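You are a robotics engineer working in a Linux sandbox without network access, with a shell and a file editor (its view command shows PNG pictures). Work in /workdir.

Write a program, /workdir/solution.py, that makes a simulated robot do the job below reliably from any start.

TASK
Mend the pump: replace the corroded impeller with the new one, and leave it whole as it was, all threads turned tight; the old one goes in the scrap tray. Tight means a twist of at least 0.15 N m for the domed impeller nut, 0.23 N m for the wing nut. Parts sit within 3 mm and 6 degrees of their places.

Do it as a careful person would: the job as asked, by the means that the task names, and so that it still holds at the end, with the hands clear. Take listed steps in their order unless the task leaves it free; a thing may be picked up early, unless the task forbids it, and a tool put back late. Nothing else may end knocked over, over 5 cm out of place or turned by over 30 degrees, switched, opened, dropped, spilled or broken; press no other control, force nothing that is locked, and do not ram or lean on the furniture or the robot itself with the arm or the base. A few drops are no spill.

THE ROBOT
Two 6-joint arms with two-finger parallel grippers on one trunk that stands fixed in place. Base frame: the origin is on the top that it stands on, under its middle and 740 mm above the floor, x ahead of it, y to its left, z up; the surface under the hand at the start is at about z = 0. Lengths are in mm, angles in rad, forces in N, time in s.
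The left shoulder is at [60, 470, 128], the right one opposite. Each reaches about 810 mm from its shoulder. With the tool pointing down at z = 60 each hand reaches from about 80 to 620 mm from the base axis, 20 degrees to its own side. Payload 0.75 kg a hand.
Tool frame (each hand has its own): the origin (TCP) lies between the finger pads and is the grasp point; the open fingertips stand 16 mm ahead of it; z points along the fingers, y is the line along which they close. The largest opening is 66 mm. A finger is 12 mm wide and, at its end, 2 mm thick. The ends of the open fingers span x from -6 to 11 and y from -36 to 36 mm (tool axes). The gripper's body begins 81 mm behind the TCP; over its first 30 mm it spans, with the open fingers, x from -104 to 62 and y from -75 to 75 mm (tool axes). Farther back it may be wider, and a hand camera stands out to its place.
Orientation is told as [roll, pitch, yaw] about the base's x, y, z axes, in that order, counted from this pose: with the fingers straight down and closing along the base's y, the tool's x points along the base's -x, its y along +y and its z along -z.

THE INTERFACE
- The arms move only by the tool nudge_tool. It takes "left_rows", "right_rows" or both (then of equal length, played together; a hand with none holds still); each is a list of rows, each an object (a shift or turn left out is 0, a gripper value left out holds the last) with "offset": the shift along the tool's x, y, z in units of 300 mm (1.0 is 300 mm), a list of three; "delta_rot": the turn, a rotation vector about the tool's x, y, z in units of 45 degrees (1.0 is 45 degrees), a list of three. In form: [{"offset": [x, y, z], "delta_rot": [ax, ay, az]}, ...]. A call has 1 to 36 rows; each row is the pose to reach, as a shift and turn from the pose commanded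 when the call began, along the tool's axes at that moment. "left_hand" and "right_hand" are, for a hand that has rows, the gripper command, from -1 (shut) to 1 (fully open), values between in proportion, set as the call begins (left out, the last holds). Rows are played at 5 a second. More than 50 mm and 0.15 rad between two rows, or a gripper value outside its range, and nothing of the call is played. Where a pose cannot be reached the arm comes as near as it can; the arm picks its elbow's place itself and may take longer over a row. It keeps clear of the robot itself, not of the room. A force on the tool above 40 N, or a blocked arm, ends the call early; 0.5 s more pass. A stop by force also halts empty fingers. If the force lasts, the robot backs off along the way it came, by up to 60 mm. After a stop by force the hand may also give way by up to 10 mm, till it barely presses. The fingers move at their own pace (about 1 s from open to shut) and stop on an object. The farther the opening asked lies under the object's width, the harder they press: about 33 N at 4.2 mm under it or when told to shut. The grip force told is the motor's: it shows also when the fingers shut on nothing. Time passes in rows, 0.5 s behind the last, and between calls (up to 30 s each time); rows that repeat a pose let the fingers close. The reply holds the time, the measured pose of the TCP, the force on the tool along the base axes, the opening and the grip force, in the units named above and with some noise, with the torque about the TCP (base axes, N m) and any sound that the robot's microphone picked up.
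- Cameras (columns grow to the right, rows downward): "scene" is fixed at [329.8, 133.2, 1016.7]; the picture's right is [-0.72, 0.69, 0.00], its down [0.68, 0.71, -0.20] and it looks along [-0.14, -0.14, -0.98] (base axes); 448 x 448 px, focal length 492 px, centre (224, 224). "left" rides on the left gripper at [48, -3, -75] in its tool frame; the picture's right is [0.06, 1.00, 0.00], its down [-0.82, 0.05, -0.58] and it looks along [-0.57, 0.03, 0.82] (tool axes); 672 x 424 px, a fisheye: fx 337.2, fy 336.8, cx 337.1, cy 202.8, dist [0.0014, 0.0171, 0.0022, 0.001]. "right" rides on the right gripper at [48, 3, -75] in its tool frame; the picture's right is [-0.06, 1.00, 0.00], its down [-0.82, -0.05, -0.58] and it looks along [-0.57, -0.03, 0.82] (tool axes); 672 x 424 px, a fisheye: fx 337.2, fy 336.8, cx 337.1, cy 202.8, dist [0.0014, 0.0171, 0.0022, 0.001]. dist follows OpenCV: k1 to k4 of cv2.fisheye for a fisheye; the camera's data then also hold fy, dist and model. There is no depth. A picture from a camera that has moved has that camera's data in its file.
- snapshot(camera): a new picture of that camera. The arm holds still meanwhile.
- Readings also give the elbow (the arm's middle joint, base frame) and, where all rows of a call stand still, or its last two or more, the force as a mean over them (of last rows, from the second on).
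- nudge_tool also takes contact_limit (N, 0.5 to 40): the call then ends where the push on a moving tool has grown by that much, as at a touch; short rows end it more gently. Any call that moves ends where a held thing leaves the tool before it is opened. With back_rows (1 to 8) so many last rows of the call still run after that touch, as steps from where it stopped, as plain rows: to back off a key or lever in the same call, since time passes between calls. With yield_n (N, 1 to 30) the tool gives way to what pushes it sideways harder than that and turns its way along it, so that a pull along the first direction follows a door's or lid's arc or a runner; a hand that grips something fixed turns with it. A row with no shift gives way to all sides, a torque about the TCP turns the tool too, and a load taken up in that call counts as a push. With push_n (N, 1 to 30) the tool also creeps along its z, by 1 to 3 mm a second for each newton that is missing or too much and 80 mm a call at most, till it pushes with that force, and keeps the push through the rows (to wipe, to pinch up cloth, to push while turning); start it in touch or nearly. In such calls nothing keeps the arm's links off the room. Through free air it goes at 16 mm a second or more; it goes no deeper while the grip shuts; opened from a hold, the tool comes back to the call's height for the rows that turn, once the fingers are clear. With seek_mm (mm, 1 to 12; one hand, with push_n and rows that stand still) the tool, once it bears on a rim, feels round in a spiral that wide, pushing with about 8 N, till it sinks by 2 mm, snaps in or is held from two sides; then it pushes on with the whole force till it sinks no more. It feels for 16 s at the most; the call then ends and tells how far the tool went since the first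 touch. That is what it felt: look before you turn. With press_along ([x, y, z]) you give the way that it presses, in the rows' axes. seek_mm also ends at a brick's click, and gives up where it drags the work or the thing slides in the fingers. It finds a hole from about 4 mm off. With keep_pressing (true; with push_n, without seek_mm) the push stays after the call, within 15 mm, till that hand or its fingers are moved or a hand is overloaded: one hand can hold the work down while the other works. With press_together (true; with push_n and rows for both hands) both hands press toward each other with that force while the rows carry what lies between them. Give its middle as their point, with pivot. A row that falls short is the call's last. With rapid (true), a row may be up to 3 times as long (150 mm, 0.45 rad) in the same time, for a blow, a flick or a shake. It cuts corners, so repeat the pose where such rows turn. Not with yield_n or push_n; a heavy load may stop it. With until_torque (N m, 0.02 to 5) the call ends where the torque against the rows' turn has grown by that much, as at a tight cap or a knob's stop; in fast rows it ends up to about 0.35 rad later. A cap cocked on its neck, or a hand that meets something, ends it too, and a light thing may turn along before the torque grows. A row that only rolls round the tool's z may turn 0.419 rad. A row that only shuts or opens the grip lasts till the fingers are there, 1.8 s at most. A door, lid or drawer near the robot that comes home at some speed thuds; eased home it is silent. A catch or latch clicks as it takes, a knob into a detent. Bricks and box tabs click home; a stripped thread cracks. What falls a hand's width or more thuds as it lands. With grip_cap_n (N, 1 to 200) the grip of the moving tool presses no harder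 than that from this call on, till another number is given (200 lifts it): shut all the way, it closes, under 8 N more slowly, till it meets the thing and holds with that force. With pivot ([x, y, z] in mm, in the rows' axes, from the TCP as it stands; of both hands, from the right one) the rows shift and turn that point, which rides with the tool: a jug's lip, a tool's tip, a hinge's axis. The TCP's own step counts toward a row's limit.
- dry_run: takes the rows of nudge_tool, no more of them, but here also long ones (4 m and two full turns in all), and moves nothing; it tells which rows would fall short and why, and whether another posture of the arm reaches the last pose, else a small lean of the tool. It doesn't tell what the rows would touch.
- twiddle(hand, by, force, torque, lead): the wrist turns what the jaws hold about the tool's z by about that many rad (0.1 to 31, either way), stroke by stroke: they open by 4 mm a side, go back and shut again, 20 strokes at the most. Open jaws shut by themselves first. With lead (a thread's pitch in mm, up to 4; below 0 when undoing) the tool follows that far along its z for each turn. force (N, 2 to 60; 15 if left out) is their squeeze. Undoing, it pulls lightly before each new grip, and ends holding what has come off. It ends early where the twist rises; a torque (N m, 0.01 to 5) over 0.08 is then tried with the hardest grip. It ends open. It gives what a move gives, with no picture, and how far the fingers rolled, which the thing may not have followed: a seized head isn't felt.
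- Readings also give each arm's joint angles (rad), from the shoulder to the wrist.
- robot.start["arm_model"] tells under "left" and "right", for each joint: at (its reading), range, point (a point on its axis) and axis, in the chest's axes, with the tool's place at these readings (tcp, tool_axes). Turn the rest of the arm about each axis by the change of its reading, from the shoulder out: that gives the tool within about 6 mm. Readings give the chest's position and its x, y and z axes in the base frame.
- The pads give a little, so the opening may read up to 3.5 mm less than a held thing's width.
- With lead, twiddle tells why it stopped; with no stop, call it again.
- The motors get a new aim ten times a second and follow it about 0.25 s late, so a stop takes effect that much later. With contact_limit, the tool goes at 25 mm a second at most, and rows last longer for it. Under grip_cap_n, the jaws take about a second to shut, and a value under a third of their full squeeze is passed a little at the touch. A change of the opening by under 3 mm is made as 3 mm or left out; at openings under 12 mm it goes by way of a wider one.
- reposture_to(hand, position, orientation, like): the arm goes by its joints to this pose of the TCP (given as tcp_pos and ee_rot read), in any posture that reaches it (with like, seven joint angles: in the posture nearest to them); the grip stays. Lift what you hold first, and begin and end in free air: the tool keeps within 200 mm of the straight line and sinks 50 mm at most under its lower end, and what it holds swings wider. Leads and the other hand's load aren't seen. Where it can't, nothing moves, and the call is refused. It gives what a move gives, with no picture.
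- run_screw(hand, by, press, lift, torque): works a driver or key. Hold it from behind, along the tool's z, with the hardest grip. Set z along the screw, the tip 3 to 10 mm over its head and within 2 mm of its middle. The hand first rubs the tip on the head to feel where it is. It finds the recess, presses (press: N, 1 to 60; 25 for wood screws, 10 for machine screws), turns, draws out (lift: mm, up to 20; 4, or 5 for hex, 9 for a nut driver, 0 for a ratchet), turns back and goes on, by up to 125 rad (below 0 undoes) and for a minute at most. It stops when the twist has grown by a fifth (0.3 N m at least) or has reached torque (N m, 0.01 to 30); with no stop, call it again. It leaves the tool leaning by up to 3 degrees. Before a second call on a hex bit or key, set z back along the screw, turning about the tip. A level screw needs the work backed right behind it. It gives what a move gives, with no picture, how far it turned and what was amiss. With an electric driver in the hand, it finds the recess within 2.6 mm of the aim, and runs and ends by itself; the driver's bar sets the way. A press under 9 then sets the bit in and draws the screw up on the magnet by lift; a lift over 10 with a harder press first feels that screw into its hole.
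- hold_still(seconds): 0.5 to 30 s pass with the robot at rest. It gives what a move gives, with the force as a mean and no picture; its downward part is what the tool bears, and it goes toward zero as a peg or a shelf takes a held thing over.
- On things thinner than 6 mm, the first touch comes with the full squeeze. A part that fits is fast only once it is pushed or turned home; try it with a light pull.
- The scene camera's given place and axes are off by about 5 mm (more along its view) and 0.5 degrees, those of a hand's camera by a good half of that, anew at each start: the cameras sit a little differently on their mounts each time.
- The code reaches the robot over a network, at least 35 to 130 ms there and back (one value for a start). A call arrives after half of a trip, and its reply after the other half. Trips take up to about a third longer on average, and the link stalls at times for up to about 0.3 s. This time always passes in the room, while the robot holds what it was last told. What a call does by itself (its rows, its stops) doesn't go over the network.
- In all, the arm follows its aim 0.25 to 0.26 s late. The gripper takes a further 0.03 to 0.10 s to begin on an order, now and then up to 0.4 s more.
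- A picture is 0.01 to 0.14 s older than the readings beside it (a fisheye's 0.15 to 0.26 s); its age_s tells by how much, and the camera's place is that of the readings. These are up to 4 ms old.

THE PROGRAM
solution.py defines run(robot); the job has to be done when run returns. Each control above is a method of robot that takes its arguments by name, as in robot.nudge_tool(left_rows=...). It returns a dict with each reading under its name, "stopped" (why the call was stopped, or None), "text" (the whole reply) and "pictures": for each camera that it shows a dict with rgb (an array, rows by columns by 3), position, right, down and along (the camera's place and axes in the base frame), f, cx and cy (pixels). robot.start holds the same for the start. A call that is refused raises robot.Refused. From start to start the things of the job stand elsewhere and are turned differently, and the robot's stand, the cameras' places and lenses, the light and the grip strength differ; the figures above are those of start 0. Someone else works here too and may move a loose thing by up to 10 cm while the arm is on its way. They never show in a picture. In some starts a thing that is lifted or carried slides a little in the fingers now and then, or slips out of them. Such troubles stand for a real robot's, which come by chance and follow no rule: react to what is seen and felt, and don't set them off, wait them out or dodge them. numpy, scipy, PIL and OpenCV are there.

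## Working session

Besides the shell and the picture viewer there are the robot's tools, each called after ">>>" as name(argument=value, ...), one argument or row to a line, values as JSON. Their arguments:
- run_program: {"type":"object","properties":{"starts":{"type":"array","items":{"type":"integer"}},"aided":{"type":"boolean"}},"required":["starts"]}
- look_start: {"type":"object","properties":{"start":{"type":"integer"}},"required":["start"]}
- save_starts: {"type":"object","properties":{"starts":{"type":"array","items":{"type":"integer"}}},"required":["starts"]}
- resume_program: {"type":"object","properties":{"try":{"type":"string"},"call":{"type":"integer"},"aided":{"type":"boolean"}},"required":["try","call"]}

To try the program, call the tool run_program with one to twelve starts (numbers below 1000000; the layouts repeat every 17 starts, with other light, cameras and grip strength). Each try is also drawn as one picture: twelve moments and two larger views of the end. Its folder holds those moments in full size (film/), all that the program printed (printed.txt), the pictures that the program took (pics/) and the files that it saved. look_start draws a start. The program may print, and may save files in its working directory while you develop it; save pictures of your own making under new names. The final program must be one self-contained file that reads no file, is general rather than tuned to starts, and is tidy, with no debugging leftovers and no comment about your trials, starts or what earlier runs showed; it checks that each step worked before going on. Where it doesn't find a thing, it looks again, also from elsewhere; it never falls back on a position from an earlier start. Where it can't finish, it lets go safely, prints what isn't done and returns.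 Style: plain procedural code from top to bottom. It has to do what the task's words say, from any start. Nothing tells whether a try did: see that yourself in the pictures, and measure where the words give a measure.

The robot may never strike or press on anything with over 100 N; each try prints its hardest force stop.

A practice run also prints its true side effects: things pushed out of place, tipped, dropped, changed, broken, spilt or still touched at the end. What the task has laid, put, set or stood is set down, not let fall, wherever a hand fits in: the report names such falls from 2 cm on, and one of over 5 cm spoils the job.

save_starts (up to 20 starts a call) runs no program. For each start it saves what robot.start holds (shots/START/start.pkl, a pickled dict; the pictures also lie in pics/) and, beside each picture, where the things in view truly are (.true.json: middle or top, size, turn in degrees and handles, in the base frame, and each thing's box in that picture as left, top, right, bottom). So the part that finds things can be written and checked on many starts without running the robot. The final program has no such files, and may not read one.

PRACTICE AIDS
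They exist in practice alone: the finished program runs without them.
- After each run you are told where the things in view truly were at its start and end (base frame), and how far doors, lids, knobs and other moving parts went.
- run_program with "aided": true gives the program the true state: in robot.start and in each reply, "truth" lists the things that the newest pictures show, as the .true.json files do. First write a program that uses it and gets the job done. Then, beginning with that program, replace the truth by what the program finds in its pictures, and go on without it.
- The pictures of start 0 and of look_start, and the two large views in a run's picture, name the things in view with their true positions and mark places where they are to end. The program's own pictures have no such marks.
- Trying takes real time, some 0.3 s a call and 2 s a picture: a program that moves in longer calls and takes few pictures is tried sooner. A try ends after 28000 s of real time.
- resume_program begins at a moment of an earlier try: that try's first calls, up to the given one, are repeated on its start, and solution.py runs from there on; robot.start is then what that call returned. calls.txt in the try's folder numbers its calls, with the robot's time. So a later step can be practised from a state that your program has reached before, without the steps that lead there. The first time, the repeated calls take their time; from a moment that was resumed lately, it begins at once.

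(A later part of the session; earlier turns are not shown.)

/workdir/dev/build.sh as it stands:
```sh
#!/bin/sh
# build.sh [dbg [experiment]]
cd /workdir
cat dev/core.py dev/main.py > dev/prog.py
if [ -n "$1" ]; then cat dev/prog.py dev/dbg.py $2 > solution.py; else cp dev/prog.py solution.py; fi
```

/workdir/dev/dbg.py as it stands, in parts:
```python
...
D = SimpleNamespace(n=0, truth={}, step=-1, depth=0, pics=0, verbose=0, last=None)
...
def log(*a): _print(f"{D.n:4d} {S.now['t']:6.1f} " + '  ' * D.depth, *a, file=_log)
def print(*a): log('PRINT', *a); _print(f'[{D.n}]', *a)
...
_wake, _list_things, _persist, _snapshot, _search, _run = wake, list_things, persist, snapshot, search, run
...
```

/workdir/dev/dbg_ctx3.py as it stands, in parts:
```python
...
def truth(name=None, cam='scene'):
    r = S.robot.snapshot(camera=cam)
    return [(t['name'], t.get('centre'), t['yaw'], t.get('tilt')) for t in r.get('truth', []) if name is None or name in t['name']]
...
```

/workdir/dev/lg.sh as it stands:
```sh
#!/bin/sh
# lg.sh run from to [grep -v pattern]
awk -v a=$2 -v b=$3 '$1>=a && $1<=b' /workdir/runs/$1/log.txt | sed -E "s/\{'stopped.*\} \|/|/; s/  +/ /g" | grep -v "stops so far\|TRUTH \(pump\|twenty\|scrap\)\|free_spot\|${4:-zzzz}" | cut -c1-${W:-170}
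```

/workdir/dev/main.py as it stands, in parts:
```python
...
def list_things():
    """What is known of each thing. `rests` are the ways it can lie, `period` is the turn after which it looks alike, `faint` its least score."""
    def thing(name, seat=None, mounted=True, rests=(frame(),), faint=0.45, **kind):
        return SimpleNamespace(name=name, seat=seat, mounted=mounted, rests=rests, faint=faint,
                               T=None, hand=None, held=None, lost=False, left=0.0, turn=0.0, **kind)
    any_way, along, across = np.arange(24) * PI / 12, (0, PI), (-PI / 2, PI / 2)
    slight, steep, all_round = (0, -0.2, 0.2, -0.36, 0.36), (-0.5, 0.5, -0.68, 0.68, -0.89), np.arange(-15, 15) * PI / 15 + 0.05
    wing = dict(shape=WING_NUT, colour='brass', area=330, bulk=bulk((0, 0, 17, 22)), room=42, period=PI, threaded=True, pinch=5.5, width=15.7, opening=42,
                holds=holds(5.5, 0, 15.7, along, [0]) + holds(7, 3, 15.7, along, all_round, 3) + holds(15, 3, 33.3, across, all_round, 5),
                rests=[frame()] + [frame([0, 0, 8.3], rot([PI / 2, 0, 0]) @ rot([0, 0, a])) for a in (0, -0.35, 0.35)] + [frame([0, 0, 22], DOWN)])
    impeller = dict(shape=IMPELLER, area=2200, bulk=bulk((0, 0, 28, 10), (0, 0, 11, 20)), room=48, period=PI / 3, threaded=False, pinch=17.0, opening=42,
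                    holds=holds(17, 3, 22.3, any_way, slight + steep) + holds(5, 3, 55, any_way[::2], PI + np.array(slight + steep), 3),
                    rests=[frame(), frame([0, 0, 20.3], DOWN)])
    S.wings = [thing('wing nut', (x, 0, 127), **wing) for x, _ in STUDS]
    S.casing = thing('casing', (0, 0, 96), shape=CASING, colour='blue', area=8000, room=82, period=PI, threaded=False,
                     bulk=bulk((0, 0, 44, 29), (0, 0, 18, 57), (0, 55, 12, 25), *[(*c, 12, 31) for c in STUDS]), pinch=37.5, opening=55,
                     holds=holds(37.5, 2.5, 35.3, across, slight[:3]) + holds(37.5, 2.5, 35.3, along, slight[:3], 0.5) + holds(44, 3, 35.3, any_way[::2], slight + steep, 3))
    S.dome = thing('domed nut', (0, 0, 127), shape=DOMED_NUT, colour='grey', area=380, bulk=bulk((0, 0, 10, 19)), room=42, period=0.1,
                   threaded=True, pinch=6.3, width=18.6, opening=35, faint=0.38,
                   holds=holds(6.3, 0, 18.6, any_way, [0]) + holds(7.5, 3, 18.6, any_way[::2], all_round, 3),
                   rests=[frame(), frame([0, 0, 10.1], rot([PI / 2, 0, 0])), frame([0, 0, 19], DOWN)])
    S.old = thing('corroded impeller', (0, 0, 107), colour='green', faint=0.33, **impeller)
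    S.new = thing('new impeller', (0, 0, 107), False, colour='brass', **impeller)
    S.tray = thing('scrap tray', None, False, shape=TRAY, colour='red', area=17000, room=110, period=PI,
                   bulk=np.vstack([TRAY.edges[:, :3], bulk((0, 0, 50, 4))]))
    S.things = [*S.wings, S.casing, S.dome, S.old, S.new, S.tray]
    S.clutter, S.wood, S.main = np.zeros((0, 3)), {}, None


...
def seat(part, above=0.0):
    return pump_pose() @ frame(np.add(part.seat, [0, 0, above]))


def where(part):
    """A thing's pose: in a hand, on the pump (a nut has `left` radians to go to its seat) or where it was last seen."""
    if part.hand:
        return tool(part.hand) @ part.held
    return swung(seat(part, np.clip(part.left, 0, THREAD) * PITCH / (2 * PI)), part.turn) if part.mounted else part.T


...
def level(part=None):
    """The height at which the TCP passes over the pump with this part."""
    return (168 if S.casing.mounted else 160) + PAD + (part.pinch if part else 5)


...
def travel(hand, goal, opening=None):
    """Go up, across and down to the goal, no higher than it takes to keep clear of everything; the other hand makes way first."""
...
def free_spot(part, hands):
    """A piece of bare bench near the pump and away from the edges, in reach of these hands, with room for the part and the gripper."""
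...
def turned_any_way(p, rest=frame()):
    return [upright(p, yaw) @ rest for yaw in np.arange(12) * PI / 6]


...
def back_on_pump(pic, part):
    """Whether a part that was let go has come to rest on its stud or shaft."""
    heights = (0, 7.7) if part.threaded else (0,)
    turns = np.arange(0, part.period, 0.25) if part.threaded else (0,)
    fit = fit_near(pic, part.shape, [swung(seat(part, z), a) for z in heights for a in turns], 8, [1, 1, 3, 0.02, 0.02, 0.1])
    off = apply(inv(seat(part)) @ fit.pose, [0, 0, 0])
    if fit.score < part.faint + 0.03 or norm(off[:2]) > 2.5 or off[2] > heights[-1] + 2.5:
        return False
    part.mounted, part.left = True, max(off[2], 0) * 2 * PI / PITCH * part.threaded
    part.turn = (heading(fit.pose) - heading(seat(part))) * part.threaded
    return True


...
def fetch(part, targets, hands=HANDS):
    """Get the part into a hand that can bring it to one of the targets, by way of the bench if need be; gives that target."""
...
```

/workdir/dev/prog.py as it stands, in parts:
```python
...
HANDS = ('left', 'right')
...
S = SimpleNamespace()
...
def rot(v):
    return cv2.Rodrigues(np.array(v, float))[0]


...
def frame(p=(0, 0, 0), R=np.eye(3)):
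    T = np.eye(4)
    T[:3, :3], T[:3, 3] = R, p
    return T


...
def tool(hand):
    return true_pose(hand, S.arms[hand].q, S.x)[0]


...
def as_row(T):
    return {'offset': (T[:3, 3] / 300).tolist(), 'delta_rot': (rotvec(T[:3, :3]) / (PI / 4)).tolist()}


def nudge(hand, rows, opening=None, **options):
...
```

```bash
cd /workdir/dev; W=190 ./lg.sh 028_start0 291 410 "shut_on" | grep -v "fit IMP.*score 0.[12]" | head -170
```

```text
 291 595.1 ======== step 5 scrap corroded impeller cpu 1
 291 595.1 > hunt corroded impeller
 292 599.0 - travel left [ 57.9 -13.7 225. ] yaw 47.2 lean 0.0 66 => | l [ 59.6 -13.7 221.6] yaw 46.9 lean 0.7 q6 2.37 F [0.4, 3.4, -2.4] T [-0.01, -0.03, -0.01] w 66.0 g 0.1
 293 599.0 fit IMPELLER pic293 score 0.70 n 29 [120.7 -76.5 19.7] yaw 24.3 lean 0.1 off 
 293 599.0 fit IMPELLER pic293 score 0.43 n 318 [80.2 7.2 1.1] yaw 13.1 lean 0.3 off 
 293 599.0 fit IMPELLER pic293 score 0.34 n 187 [-159.9 254.2 8.5] yaw 24.2 lean 0.5 off 
 293 599.0 - find corroded impeller [pic293] [] => True 
 293 599.0 > inspect corroded impeller
 294 604.1 - travel left [ 80.2 7.2 121.1] yaw -0.0 lean 0.0 42 => | l [ 80. 6.8 124.1] yaw 0.3 lean 0.3 q6 1.51 F [0.2, -0.6, 2.5] T [0.05, 0.01, 0.02] w 42.0 g 0.0
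 295 604.1 fit IMPELLER pic295 score 0.42 n 309 [79.2 7.3 1.3] yaw 8.6 lean 0.3 off 
 295 604.1 fit IMPELLER pic295 score 0.56 n 340 [78.4 6.8 10.6] yaw 8.2 lean 17.0 off 
 295 604.1 fit IMPELLER pic295 score 0.56 n 340 [78.3 6.8 11.2] yaw 8.4 lean 17.0 off 
 295 604.1 fit IMPELLER pic295 score 0.56 n 340 [78.1 6.8 11.3] yaw 8.0 lean 17.0 off 
 295 604.1 fit IMPELLER pic295 score 0.54 n 342 [78.4 6.7 10.7] yaw 10.0 lean 15.9 off 
 295 604.1 - see_loose pic295 corroded impeller => True 
 295 604.1 - plan corroded impeller [24] [left, right] => [left, ns] 
 295 604.1 > take corroded impeller left ns
 297 619.9 - travel left [88.3 25.7 87.6] yaw 172.8 lean 18.6 42 => | l [93.1 24.7 89.1] yaw 173.3 lean 18.5 q6 -2.08 F [-0.8, -0.3, -0.1] T [0.06, 0.05, 0.02] w 42.0 g 0.1
 298 619.9 fit IMPELLER pic298 score 0.51 n 328 [79.2 7.9 9.4] yaw 7.0 lean 16.9 off [ 0.9 1.3 -0.9 0.1 0.2 -1.2]
 298 619.9 - see_loose pic298 corroded impeller => True 
 299 622.0 - travel left [81.3 19.2 54.3] yaw 171.6 lean 18.5 42 => | l [80.9 19.2 52.9] yaw 171.9 lean 18.8 q6 -2.13 F [0.0, -0.4, 0.8] T [0.02, 0.03, 0.0] w 42.0 g 0.0
 300 622.0 fit IMPELLER pic300 score 0.46 n 313 [77.4 7.2 8.8] yaw 7.9 lean 17.0 off [-2. -0.3 -0.6 -0.1 -0.1 0.8]
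 300 622.0 - see_loose pic300 corroded impeller => True 
 301 624.0 - trim left [75.6 15.2 38.4] yaw 172.4 lean 18.7 1.00 => None | miss [ 0.4 -0.3 0.2 -0.1 -0.1 0.2]
 303 625.7 fit IMPELLER pic303 score 0.48 n 218 [77.7 7.6 8.1] yaw 7.5 lean 17.9 off [ 0.3 0.6 -0.5 -0.8 -0.6 -0.4]
 303 625.7 fit IMPELLER pic303 score 0.50 n 218 [78.1 7.5 8.4] yaw 8.0 lean 18.6 off 
 304 625.7 TRUTH corroded impeller (89.0, 21.0, 56.0, 129.0, 16)
 304 627.9 - best_target corroded impeller [24] => [192.5 167.2 4. ] yaw -90.0 lean 0.0 
 304 627.9 > hover corroded impeller [192.5 167.2 4. ] yaw -90.0 lean 0.0 110
 305 627.9 TRUTH corroded impeller (164.0, 134.0, 122.0, -30.0, 21)
 306 636.4 TRUTH corroded impeller (194.0, 166.0, 128.0, 30.0, 1)
 306 639.5 - travel left [191.7 165.7 145. ] yaw 75.3 lean 21.5 => | l [188.4 165.1 149.2] yaw 75.3 lean 20.7 q6 2.60 F [0.9, -2.3, -1.3] T [0.04, 0.03, -0.03] w 22.2 g 33.5
 307 639.5 fit IMPELLER pic307 score 0.49 n 219 [188.7 165.8 118.3] yaw -89.7 lean 1.3 off [ 0.2 -0.3 0.2 0.7 -0.6 0.1]
 307 639.5 fit IMPELLER pic307 score 0.50 n 216 [188.7 165.7 118.4] yaw -89.2 lean 1.5 off 
 307 639.5 > set_down corroded impeller [192.5 167.2 4. ] yaw -90.0 lean 0.0
 307 639.5 > hover corroded impeller [192.5 167.2 4. ] yaw -90.0 lean 0.0 14
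 308 639.5 TRUTH corroded impeller (199.0, 167.0, 26.0, 30.0, 1)
 308 642.5 - travel left [192.2 165.7 48.8] yaw 75.2 lean 21.8 => | l [193. 165.3 48. ] yaw 75.4 lean 21.9 q6 2.65 F [-0.5, -0.3, -0.5] T [-0.01, 0.01, 0.0] w 22.2 g 33.1
 309 642.5 fit IMPELLER pic309 score 0.52 n 218 [193.1 166.3 17.1] yaw -89.2 lean 0.4 off [ 0.2 -0.1 0.2 0.1 -0.4 0.5]
 309 642.5 fit IMPELLER pic309 score 0.52 n 219 [193.1 166.3 17.2] yaw -89.2 lean 0.5 off 
 310 642.5 TRUTH corroded impeller (198.0, 169.0, 16.0, 30.0, 1)
 311 644.3 TRUTH corroded impeller (199.0, 169.0, 14.0, 30.0, 0)
 312 647.2 - press left 4.50 => None | l [192.6 166.8 35.5] yaw 74.8 lean 22.6 q6 2.65 F [-1.6, 0.0, 13.9] T [0.15, 0.07, -0.09] w 22.2 g 32.5
 312 647.2 > release corroded impeller
 316 651.7 fit IMPELLER pic316 score 0.59 n 318 [193.1 168. 6.3] yaw -88.6 lean 0.2 off [ 0.9 0.3 0.9 0.2 -0.1 1.2]
 316 651.7 - see_loose pic316 corroded impeller => True 
 316 651.7 ======== step 6 push_on new impeller cpu 11
 316 651.7 - plan new impeller [[136.9 -69.8 107. ] yaw 90.0 lean 0.0] [left, right] => [right, ns] 
 316 651.7 > take new impeller right ns
 317 657.6 - travel left [310.1 399.5 320. ] yaw -0.0 lean 0.0 => | l [307.3 401.1 319.8] yaw -0.1 lean 0.9 q6 0.24 F [-1.4, -0.2, -1.5] T [-0.02, -0.03, 0.06] w 42.2 g 0.1
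 318 661.5 - travel right [ 273.9 -111.2 81.5] yaw 13.2 lean 0.0 42 => | r [ 270.8 -105.2 84.1] yaw 13.6 lean 1.0 q6 0.79 F [0.1, -0.1, 1.6] T [-0.03, 0.06, 0.02] w 41.9 g 0.0
 319 661.5 fit IMPELLER pic319 score 0.54 n 339 [ 269.7 -110.5 0.9] yaw -18.5 lean 1.4 off [-1.7 1.2 -0. -1.2 -0.7 -1.7]
 319 661.5 - see_loose pic319 new impeller => True 
 320 663.6 - travel right [ 272.6 -109.6 47.4] yaw 11.5 lean 0.0 42 => | r [ 272.9 -109.1 48.9] yaw 11.6 lean 0.2 q6 0.79 F [0.5, 0.6, 2.0] T [-0.02, 0.01, 0.05] w 41.9 g 0.1
 321 663.6 fit IMPELLER pic321 score 0.51 n 328 [ 269.8 -110.4 1. ] yaw -16.7 lean 0.6 off [ 0.4 -0.1 0.1 -0.1 0.6 1.8]
 321 663.6 - see_loose pic321 new impeller => True 
 326 669.9 - trim right [ 272.9 -109.7 31.5] yaw 13.3 lean 0.0 1.00 => None | miss [-0.9 -0.6 0.6 -0.5 0.4 -0.4]
 327 669.9 TRUTH new impeller (274.0, -111.0, 10.0, -17.0, 0)
 328 671.5 fit IMPELLER pic328 score 0.49 n 237 [ 270.8 -110.5 0.8] yaw -16.6 lean 0.2 off [ 0.6 -0.2 -0.5 0.1 0.1 0.1]
 328 671.5 fit IMPELLER pic328 score 0.50 n 237 [ 270.8 -110.5 0.8] yaw -16.6 lean 0.2 off 
 329 671.5 TRUTH new impeller (274.0, -112.0, 53.0, -17.0, 0)
 329 673.7 - best_target new impeller [[136.9 -69.8 107. ] yaw 90.0 lean 0.0] => [136.9 -69.8 107. ] yaw 90.0 lean 0.0 
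 329 673.7 > line_up new impeller <lambda> 142.00
 330 673.7 TRUTH new impeller (140.0, -72.0, 163.0, 89.0, 0)
 330 679.8 - travel right [134.7 -66.3 184.4] yaw 120.3 lean 0.7 => | r [135.3 -67.9 183.8] yaw 120.3 lean 0.5 q6 -0.75 F [-0.1, 0.6, 0.7] T [-0.01, 0.02, -0.04] w 22.0 g 32.8
 331 679.8 fit IMPELLER pic331 score 0.60 n 235 [137.2 -71.8 153.7] yaw 89.5 lean 1.0 off [-0.2 0. 0.2 -0.2 0.7 -0.4]
 331 679.8 fit IMPELLER pic331 score 0.60 n 235 [137.2 -71.8 153.7] yaw 89.5 lean 1.2 off 
 331 679.8 fit pump pic331 score 0.49 n 168 [136.3 -69.4 -0.1] yaw 90.0 lean 0.2 off [ 0.6 1. -0.1 -0.2 0.1 -0. ]
 332 679.8 TRUTH new impeller (140.0, -70.0, 153.0, 90.0, 1)
 332 681.3 - travel right [134.7 -66.3 175.2] yaw 120.7 lean 1.3 => | r [135.4 -66.4 174.3] yaw 120.8 lean 1.3 q6 -0.77 F [0.4, 0.8, 0.1] T [-0.07, -0.01, -0.02] w 22.0 g 32.7
 333 681.3 fit IMPELLER pic333 score 0.62 n 234 [136.9 -70.3 144.4] yaw 89.7 lean 0.5 off [ 0. -0. 0. -0.4 -0.2 -0.3]
 333 681.3 fit IMPELLER pic333 score 0.62 n 234 [137. -70.3 144.4] yaw 89.7 lean 0.6 off 
 333 681.3 fit pump pic333 score 0.56 n 168 [137.1 -70.2 0.1] yaw 89.9 lean 0.4 off [ 0.1 0.5 0.1 -0.3 0.2 -0.1]
 334 681.3 TRUTH new impeller (140.0, -70.0, 151.0, 90.0, 1)
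 336 684.1 TRUTH new impeller (140.0, -70.0, 150.0, 90.0, 1)
 338 686.2 TRUTH new impeller (140.0, -70.0, 149.0, 90.0, 1)
 338 687.2 - trim right [134.7 -66.3 172.2] yaw 121.0 lean 1.5 2.50 [ 4.7 -0.4 30.1] => None | miss [-0.9 0.1 1.3 0.1 0.2 0.1]
 338 687.2 < line_up => None [-0.1 -0.9 33.7] yaw -0.1 lean 0.2
 339 687.2 TRUTH new impeller (140.0, -70.0, 117.0, 90.0, 0)
 339 687.2 !! stopped in row 5 (right hand): the held thing left the tool; the commanded pose is now the measured one ['stopped in row 5 (right hand): the held thing left the tool; the comma
 339 688.9 PRINT Mishap: the new impeller slipped out of the fingers.
 339 688.9 > back_off
 341 692.8 > hunt new impeller
 342 697.3 - travel right [161. -51.3 225. ] yaw -145.7 lean 0.0 66 => | r [159.6 -51.2 223.1] yaw -145.8 lean 0.3 q6 -2.44 F [-0.6, -2.6, -1.7] T [-0.02, 0.04, -0.02] w 65.7 g 0.2
 343 697.3 fit pump pic343 score 0.57 n 543 [137.3 -70.7 -0.4] yaw 90.1 lean 0.1 off [-0.7 -0.4 -0.4 -0. 0.1 0.1]
 343 697.3 fit IMPELLER pic343 score 0.61 n 340 [138. -69.9 108.9] yaw 91.1 lean 0.2 off [ 0.1 -1.4 1.9 0.2 -0. 1.2]
 343 697.3 - back_on_pump pic343 new impeller => True 
 343 697.3 - plan new impeller [[136.8 -69.8 107. ] yaw 90.0 lean 0.0] [left, right] => [right, ns] 
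 343 697.3 > take new impeller right ns
 344 704.3 - travel right [137.5 -67.1 171.5] yaw 75.0 lean 0.0 42 => | r [138.2 -67.8 171.7] yaw 74.6 lean 0.3 q6 0.04 F [0.5, 1.2, 1.2] T [-0.04, -0.03, 0.01] w 41.6 g 0.0
 345 704.3 fit pump pic345 score 0.63 n 314 [136.8 -70.2 0.2] yaw 90.0 lean 0.0 off [-0.1 -0.1 0.2 0. 0. 0.1]
 346 706.4 - travel right [137.5 -67.1 153.5] yaw 75.0 lean 0.0 42 => | r [137.8 -65.6 153.4] yaw 75.1 lean 0.1 q6 0.03 F [1.0, -0.1, 0.5] T [-0.03, 0.01, -0.01] w 41.6 g 0.0
 347 706.4 fit pump pic347 score 0.62 n 272 [136.5 -70.2 0.3] yaw 90.0 lean 0.2 off [0.2 0.2 0.3 0. 0.2 0. ]
 351 711.6 - trim right [137.5 -67. 137.5] yaw 75.0 lean 0.0 1.00 => None | miss [ 0.4 0.2 -0.3 0.1 -0.1 -0.1]
 353 713.3 fit IMPELLER pic353 score 0.53 n 234 [136. -71. 109.1] yaw 91.4 lean 0.3 off [-0.7 0.1 1.9 0.3 0. 1.5]
 353 713.3 fit IMPELLER pic353 score 0.53 n 238 [136. -71. 109.3] yaw 91.5 lean 0.9 off 
 354 713.3 TRUTH new impeller (140.0, -70.0, 152.0, 90.0, 0)
 354 716.8 - best_target new impeller [[136.8 -69.8 107. ] yaw 90.0 lean 0.0] => [136.8 -69.8 107. ] yaw 90.0 lean 0.0 
 354 716.8 > line_up new impeller <lambda> 142.00
 355 716.8 TRUTH new impeller (140.0, -70.0, 161.0, 88.0, 0)
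 355 717.9 - travel right [137.6 -66.8 183.1] yaw 73.5 lean 0.2 => | r [138.3 -67.2 181.9] yaw 73.7 lean 0.3 q6 0.05 F [-0.2, -0.4, -3.1] T [0.02, -0.01, 0.02] w 22.4 g 32.9
 356 717.9 fit IMPELLER pic356 score 0.58 n 235 [137. -70.1 151.9] yaw 89.0 lean 1.0 off [ 0.6 -0.4 -1.2 -0.1 0.8 -1.2]
 356 717.9 fit IMPELLER pic356 score 0.59 n 233 [137.1 -70. 151.8] yaw 88.9 lean 1.1 off 
 356 717.9 fit pump pic356 score 0.61 n 196 [136.8 -70.2 -0.2] yaw 90.0 lean 0.1 off [-0.6 -0.3 -0.2 0.1 -0.1 0. ]
 357 717.9 TRUTH new impeller (140.0, -69.0, 155.0, 89.0, 1)
 357 719.9 - travel right [137.2 -67.7 175.4] yaw 74.6 lean 0.6 => | r [137.7 -66.2 176.7] yaw 74.7 lean 0.6 q6 0.04 F [1.2, 2.9, -0.5] T [-0.02, -0.01, 0.0] w 22.4 g 33.4
 358 719.9 fit IMPELLER pic358 score 0.57 n 233 [136.7 -68.7 146. ] yaw 89.9 lean 0.1 off [ 0.2 -0. -0.4 -0. -0.1 -0.2]
 358 719.9 fit IMPELLER pic358 score 0.57 n 233 [136.7 -68.6 146. ] yaw 89.9 lean 0.1 off 
 358 719.9 fit pump pic358 score 0.62 n 196 [136.7 -70. -0.1] yaw 90.0 lean 0.0 off [-0. -0.1 -0.1 0. -0. 0. ]
 359 719.9 TRUTH new impeller (140.0, -70.0, 152.0, 89.0, 0)
 359 722.5 - trim right [137.2 -67.9 172.8] yaw 74.8 lean 0.5 2.50 [ 2.4 -0.2 30.8] => None | miss [ 0. 0.2 -0. 0.1 -0. -0. ]
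 359 722.5 < line_up => None [-0.2 0. 35. ] yaw 0.0 lean 0.1
 360 722.5 TRUTH new impeller (139.0, -71.0, 139.0, 90.0, 1)
 361 724.3 TRUTH new impeller (140.0, -70.0, 137.0, 90.0, 1)
 361 725.4 - trim right [137.2 -67.9 159.8] yaw 74.8 lean 0.5 2.50 [ 2.4 -0.2 30.8] => None | miss [-0.1 -0.3 1.4 -0.3 0.1 -0.1]
 362 725.4 TRUTH new impeller (140.0, -70.0, 129.0, 90.0, 1)
 363 727.0 TRUTH new impeller (140.0, -70.0, 122.0, 90.0, 1)
 364 728.7 TRUTH shaft seal (141.0, -70.0, 103.0, 91.0, 0)
 364 728.7 TRUTH new impeller (140.0, -70.0, 117.0, 90.0, 0)
 365 732.0 - press right 7 => None | r [137.3 -66.9 138.2] yaw 74.9 lean 1.3 q6 0.04 F [-0.9, -2.3, 12.9] T [-0.12, 0.04, -0.03] w 22.4 g 33.2
 366 732.0 fit IMPELLER pic366 score 0.53 n 234 [137. -69. 107.6] yaw 89.7 lean 0.0 off [-0.2 -0.1 0.1 0.5 0.5 -0.4]
 366 732.0 fit IMPELLER pic366 score 0.54 n 235 [137. -69. 107.5] yaw 89.7 lean 0.3 off 
 366 732.0 > release new impeller
 370 737.4 fit IMPELLER pic370 score 0.61 n 336 [136.6 -70.1 109.7] yaw 91.2 lean 1.0 off [-0.4 0.2 2.7 -0.2 -1. 1.2]
 370 737.4 - back_on_pump pic370 new impeller => False 
 370 737.4 PRINT Mishap: it does not sit on its seat.
 370 737.4 > back_off
 372 740.6 > hunt new impeller
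 373 746.0 - travel right [120.4 -44.1 225. ] yaw -55.9 lean 0.0 66 => | r [120.1 -43.5 223.9] yaw -55.9 lean 0.2 q6 2.37 F [-1.0, -2.5, -0.9] T [0.03, 0.0, 0.03] w 66.0 g 0.1
 374 746.0 fit pump pic374 score 0.55 n 537 [137.9 -69.5 0.5] yaw 89.9 lean 0.4 off [ 0.2 -0.2 0.5 -0.4 -0.1 -0.1]
 374 746.0 fit IMPELLER pic374 score 0.58 n 339 [136.6 -69.1 109.5] yaw 91.2 lean 0.8 off [ 0.9 0.2 2.5 -0.5 0.6 1.3]
 374 746.0 - back_on_pump pic374 new impeller => True 
 374 746.0 - plan new impeller [[136.7 -69.9 107. ] yaw 90.0 lean 0.0] [left, right] => [right, ns] 
 374 746.0 > take new impeller right ns
 375 752.7 - travel right [137.4 -67. 171.5] yaw 75.0 lean 0.0 42 => | r [137.6 -65.5 171.7] yaw 75.1 lean 0.2 q6 0.03 F [-0.7, 0.8, 0.9] T [0.02, -0.02, -0.01] w 42.0 g 0.1
 376 752.7 fit pump pic376 score 0.63 n 309 [136.5 -69.8 -0.1] yaw 90.0 lean 0.1 off [ 0.3 0.1 -0.1 -0. 0.1 0.1]
 377 754.6 - travel right [137.4 -67. 153.5] yaw 75.0 lean 0.0 42 => | r [138.2 -66.4 153.5] yaw 74.7 lean 0.1 q6 0.04 F [-0.2, 1.5, 0.6] T [0.03, 0.02, 0.03] w 42.0 g 0.1
 378 754.6 fit pump pic378 score 0.62 n 276 [136.3 -70. 0. ] yaw 90.0 lean 0.1 off [ 0. 0.3 0. -0. 0.1 0. ]
 383 760.9 - trim right [137.4 -67. 137.5] yaw 75.0 lean 0.0 1.00 => None | miss [-0.4 -0.8 -1. -0.8 0.3 -0. ]
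 385 762.6 fit IMPELLER pic385 score 0.52 n 233 [136.7 -69.4 107.9] yaw 90.4 lean 0.4 off [ 0.8 -0.5 0.4 0.1 0.3 0.4]
 385 762.6 fit IMPELLER pic385 score 0.55 n 236 [136.2 -70.1 109.1] yaw 91.3 lean 1.7 off 
 386 762.6 TRUTH new impeller (140.0, -70.0, 153.0, 90.0, 0)
 386 766.0 - best_target new impeller [[136.7 -69.9 107. ] yaw 90.0 lean 0.0] => [136.7 -69.9 107. ] yaw 90.0 lean 0.0 
 386 766.0 > line_up new impeller <lambda> 142.00
 387 766.0 TRUTH new impeller (138.0, -70.0, 162.0, 88.0, 2)
 387 767.1 - travel right [136.9 -66.6 183.9] yaw 73.6 lean 2.3 => | r [135.6 -67.1 183.4] yaw 73.5 lean 2.0 q6 0.08 F [0.4, -0.1, -2.4] T [0.03, 0.01, 0.02] w 22.4 g 32.7
 388 767.1 fit IMPELLER pic388 score 0.59 n 237 [135.2 -70.2 152.7] yaw 88.9 lean 1.6 off [ 0.3 -0.3 -1. -1.4 0.5 -0.9]
 388 767.1 fit IMPELLER pic388 score 0.61 n 235 [135.3 -70.1 152.5] yaw 88.8 lean 2.1 off 
 388 767.1 fit pump pic388 score 0.57 n 187 [136.6 -69.8 -0.3] yaw 90.0 lean 0.2 off [-0.2 -0.3 -0.3 0.1 -0.1 0. ]
 389 767.1 TRUTH new impeller (138.0, -69.0, 154.0, 89.0, 1)
 389 769.1 - travel right [137.1 -67.1 175.9] yaw 74.5 lean 1.7 => | r [134.9 -66.4 175.7] yaw 74.5 lean 1.9 q6 0.05 F [0.2, 3.1, -0.7] T [-0.03, -0.07, -0.03] w 22.4 g 32.9
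 390 769.1 fit IMPELLER pic390 score 0.62 n 234 [134.2 -68.7 144.2] yaw 89.8 lean 0.8 off [ 0.4 0. -0.6 -0.5 -0.1 -0.1]
 390 769.1 fit IMPELLER pic390 score 0.63 n 234 [134.3 -68.6 144.1] yaw 89.8 lean 0.9 off 
 390 769.1 fit pump pic390 score 0.61 n 195 [136.2 -69.9 -0.1] yaw 90.0 lean 0.2 off [ 0.2 -0. -0.1 0.2 0.1 0. ]
 391 769.1 TRUTH new impeller (139.0, -71.0, 151.0, 89.0, 1)
 392 771.2 TRUTH new impeller (140.0, -70.0, 150.0, 89.0, 1)
 393 772.2 TRUTH new impeller (140.0, -70.0, 149.0, 89.0, 1)
 393 773.3 - trim right [137.3 -67.4 173.5] yaw 74.6 lean 1.5 2.50 [ 3.2 -0.2 31.4] => None | miss [-0.3 0.2 2.4 0.1 0. 0.1]
 393 773.3 < line_up => None [-0.2 -0.3 32.6] yaw -0.1 lean 0.1
 394 773.3 TRUTH new impeller (140.0, -71.0, 138.0, 89.0, 1)
 395 774.9 TRUTH new impeller (140.0, -71.0, 137.0, 89.0, 1)
 396 776.0 TRUTH new impeller (140.0, -71.0, 136.0, 89.0, 0)
 398 778.1 TRUTH new impeller (140.0, -70.0, 136.0, 89.0, 1)
 398 779.1 - trim right [137.3 -67.4 160.5] yaw 74.6 lean 1.5 2.50 [ 3.2 -0.2 31.4] => None | miss [-0.1 -0.2 2.5 -0. -0.3 0.1]
 399 779.1 TRUTH new impeller (140.0, -70.0, 129.0, 89.0, 1)
 400 780.8 TRUTH new impeller (140.0, -70.0, 124.0, 89.0, 1)
 401 782.5 TRUTH shaft seal (141.0, -70.0, 103.0, 91.0, 1)
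 401 782.5 TRUTH new impeller (140.0, -70.0, 117.0, 89.0, 1)
 402 784.1 TRUTH new impeller (140.0, -70.0, 117.0, 89.0, 0)
 402 785.8 - press right 7 => None | r [138.1 -66.7 139. ] yaw 74.6 lean 1.7 q6 0.03 F [-1.1, -4.4, 13.9] T [-0.16, -0.02, 0.01] w 22.4 g 33.0
```

```bash
cd /workdir/dev; python - <<'EOF'
s = open('main.py').read()
s = s.replace("off[2] > heights[-1] + 2.5:", "off[2] > heights[-1] + 6:")
s = s.replace("colour='brass', **impeller)", "colour='brass', faint=0.4, **impeller)")
open('main.py', 'w').write(s)
EOF
cat > xdrop.py <<'EOF'
def drop_test(parts, seed, near=(0.0, 0.75)):
    rng = np.random.default_rng(seed)
    def ready(part): fetch(part, [seat(part)] if not part.threaded else turned_any_way(seat(part)[:3, 3]), [S.main] if part.threaded else HANDS)
    for k, part in enumerate(parts):
        log(f'======== drop {k} {part.name}')
        pickle.dump((D.n, 50 + k, {k: v for k, v in vars(S).items() if k not in ('robot', 'now')}), open('states.pkl', 'ab'))
        try:
            _persist(ready, part)
            hand = part.hand; s = rng.uniform(*near)
            home_spot = free_spot(part, [S.main])
            p = (1 - s) * home_spot + s * seat(part)[:3, 3]; p[2] = level(part) if s > 0.3 else rng.uniform(90, level(part))
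            try: travel(hand, frame(p, tool(hand)[:3, :3]))
            except Mishap as m: print('slip on the way', m)
            if part.hand:
                part.T, part.hand, part.lost = where(part), None, True
                nudge(hand, [as_row(inv(tool(hand)) @ frame(rng.normal(0, 6, 3) * [1, 1, 0]) @ tool(hand) @ frame(R=rot([0, rng.normal(0, .06), 0])))] + [{}] * 2, 66)
            log('DROPPED at', part.T[:3, 3]); t0 = S.now['t']
            _persist(ready, part)
            print(f'drop {k} {part.name}: recovered in {S.now["t"] - t0:.0f} s', [v for n, v in D.truth.items() if part.name.split()[0] in n][0][-1])
            _persist(put_aside, part, [S.main])
        except Failed as f:
            print(f'drop {k} {part.name}: FAILED {f}')
            pickle.dump((D.n, 80 + k, {k: v for k, v in vars(S).items() if k not in ('robot', 'now')}), open('states.pkl', 'ab'))
            try: _persist(clear_away)
            except Failed: raise SystemExit
    raise SystemExit
EOF
cat xdrop.py > x21.py; cat >> x21.py <<'EOF'
RESUME = ('026_start0', 291, 5)
def prepare(): drop_test([S.wings[0], S.dome, S.wings[1]] * 3, 1, (0.1, 0.5))
EOF
./build.sh dbg dev/x21.py
```

```text
(no output)
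```

>>> resume_program(
  try="026_start0",
  call=291,
  aided=true,
)

```text
start 0: the program ran to its end; ended at 1083 s after 246 calls; force stops 20, the hardest at 59 N; side effects: pm impeller old was dropped, not set down; picture: runs/029_start0/film.png
truly, at the start (base frame, mm): new impeller middle [273.0, -111.0, 10.0], turned -17.0 degrees; blue pump casing middle [128.0, -70.0, 125.0], turned 90.0 degrees; domed impeller nut middle [140.0, -70.0, 136.0], turned 90.0 degrees; wing nut middle [140.0, -128.0, 138.0], turned 90.0 degrees; wing nut middle [140.0, -12.0, 138.0], turned 90.0 degrees; corroded impeller middle [140.0, -70.0, 117.0], turned 90.0 degrees; scrap top [191.0, 166.0, 4.0], turned 168.0 degrees; scrap tray middle [191.0, 166.0, 16.0], turned 168.0 degrees
truly, at the end (base frame, mm): shaft seal middle [141.0, -71.0, 103.0], turned 91.0 degrees; new impeller middle [273.0, -111.0, 10.0], turned -17.0 degrees; blue pump casing middle [55.0, -258.0, 29.0], turned 119.0 degrees; domed impeller nut middle [179.0, -272.0, 10.0], turned 150.0 degrees; wing nut middle [171.0, -368.0, 11.0], turned -95.0 degrees; wing nut middle [234.0, -231.0, 11.0], turned -1.0 degrees; corroded impeller middle [81.0, 10.0, 18.0], turned 129.0 degrees; scrap top [191.0, 166.0, 4.0], turned 168.0 degrees; twenty tooth gear middle [-100.0, -350.0, 10.0], turned 98.0 degrees; scrap tray middle [191.0, 166.0, 16.0], turned 168.0 degrees
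[342] drop 0 wing nut: recovered in 60 s (235.0, -230.0, 57.0, 1.0, 0)
[377] Mishap: the domed nut is not where it was.
[435] Mishap: the domed nut is not where it was.
[443] Mishap: the domed nut is not where it was.
[466] drop 1 domed nut: FAILED no hand can get at the domed nut
[474] Mishap: the wing nut is not where it was.
[490] Mishap: the fingers closed to 0.0 mm instead of 15.7.
[506] Mishap: the fingers closed to 0.0 mm instead of 15.7.
[521] drop 2 wing nut: FAILED the wing nut is nowhere to be seen
[523] Mishap: stopped in row 5 (right hand): the force on the tool passed its limit at 52 N (the readings are from after the stop); the commanded pose is now the measured one.
[525] Mishap: stopped in row 5 (right hand): the force on the tool passed its limit at 58 N (the readings are from after the stop); the commanded pose is now the measured one.
[527] Mishap: stopped in row 5 (right hand): the force on the tool passed its limit at 55 N (the readings are from after the stop); the commanded pose is now the measured one.
[529] Mishap: stopped in row 5 (right hand): the force on the tool passed its limit at 51 N (the readings are from after the stop); the commanded pose is now the measured one.
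[531] Mishap: stopped in row 5 (right hand): the force on the tool passed its limit at 56 N (the readings are from after the stop); the commanded pose is now the measured one.
[533] Mishap: stopped in row 5 (right hand): the force on the tool passed its limit at 59 N (the readings are from after the stop); the commanded pose is now the measured one.
[535] Mishap: stopped in row 5 (right hand): the force on the tool passed its limit at 55 N (the readings are from after the stop); the commanded pose is now the measured one.
[537] Mishap: stopped in row 5 (right hand): the force on the tool passed its limit at 49 N (the readings are from after the stop); the commanded pose is now the measured one.
end t 1083.2 calls 537 cpu 52
```

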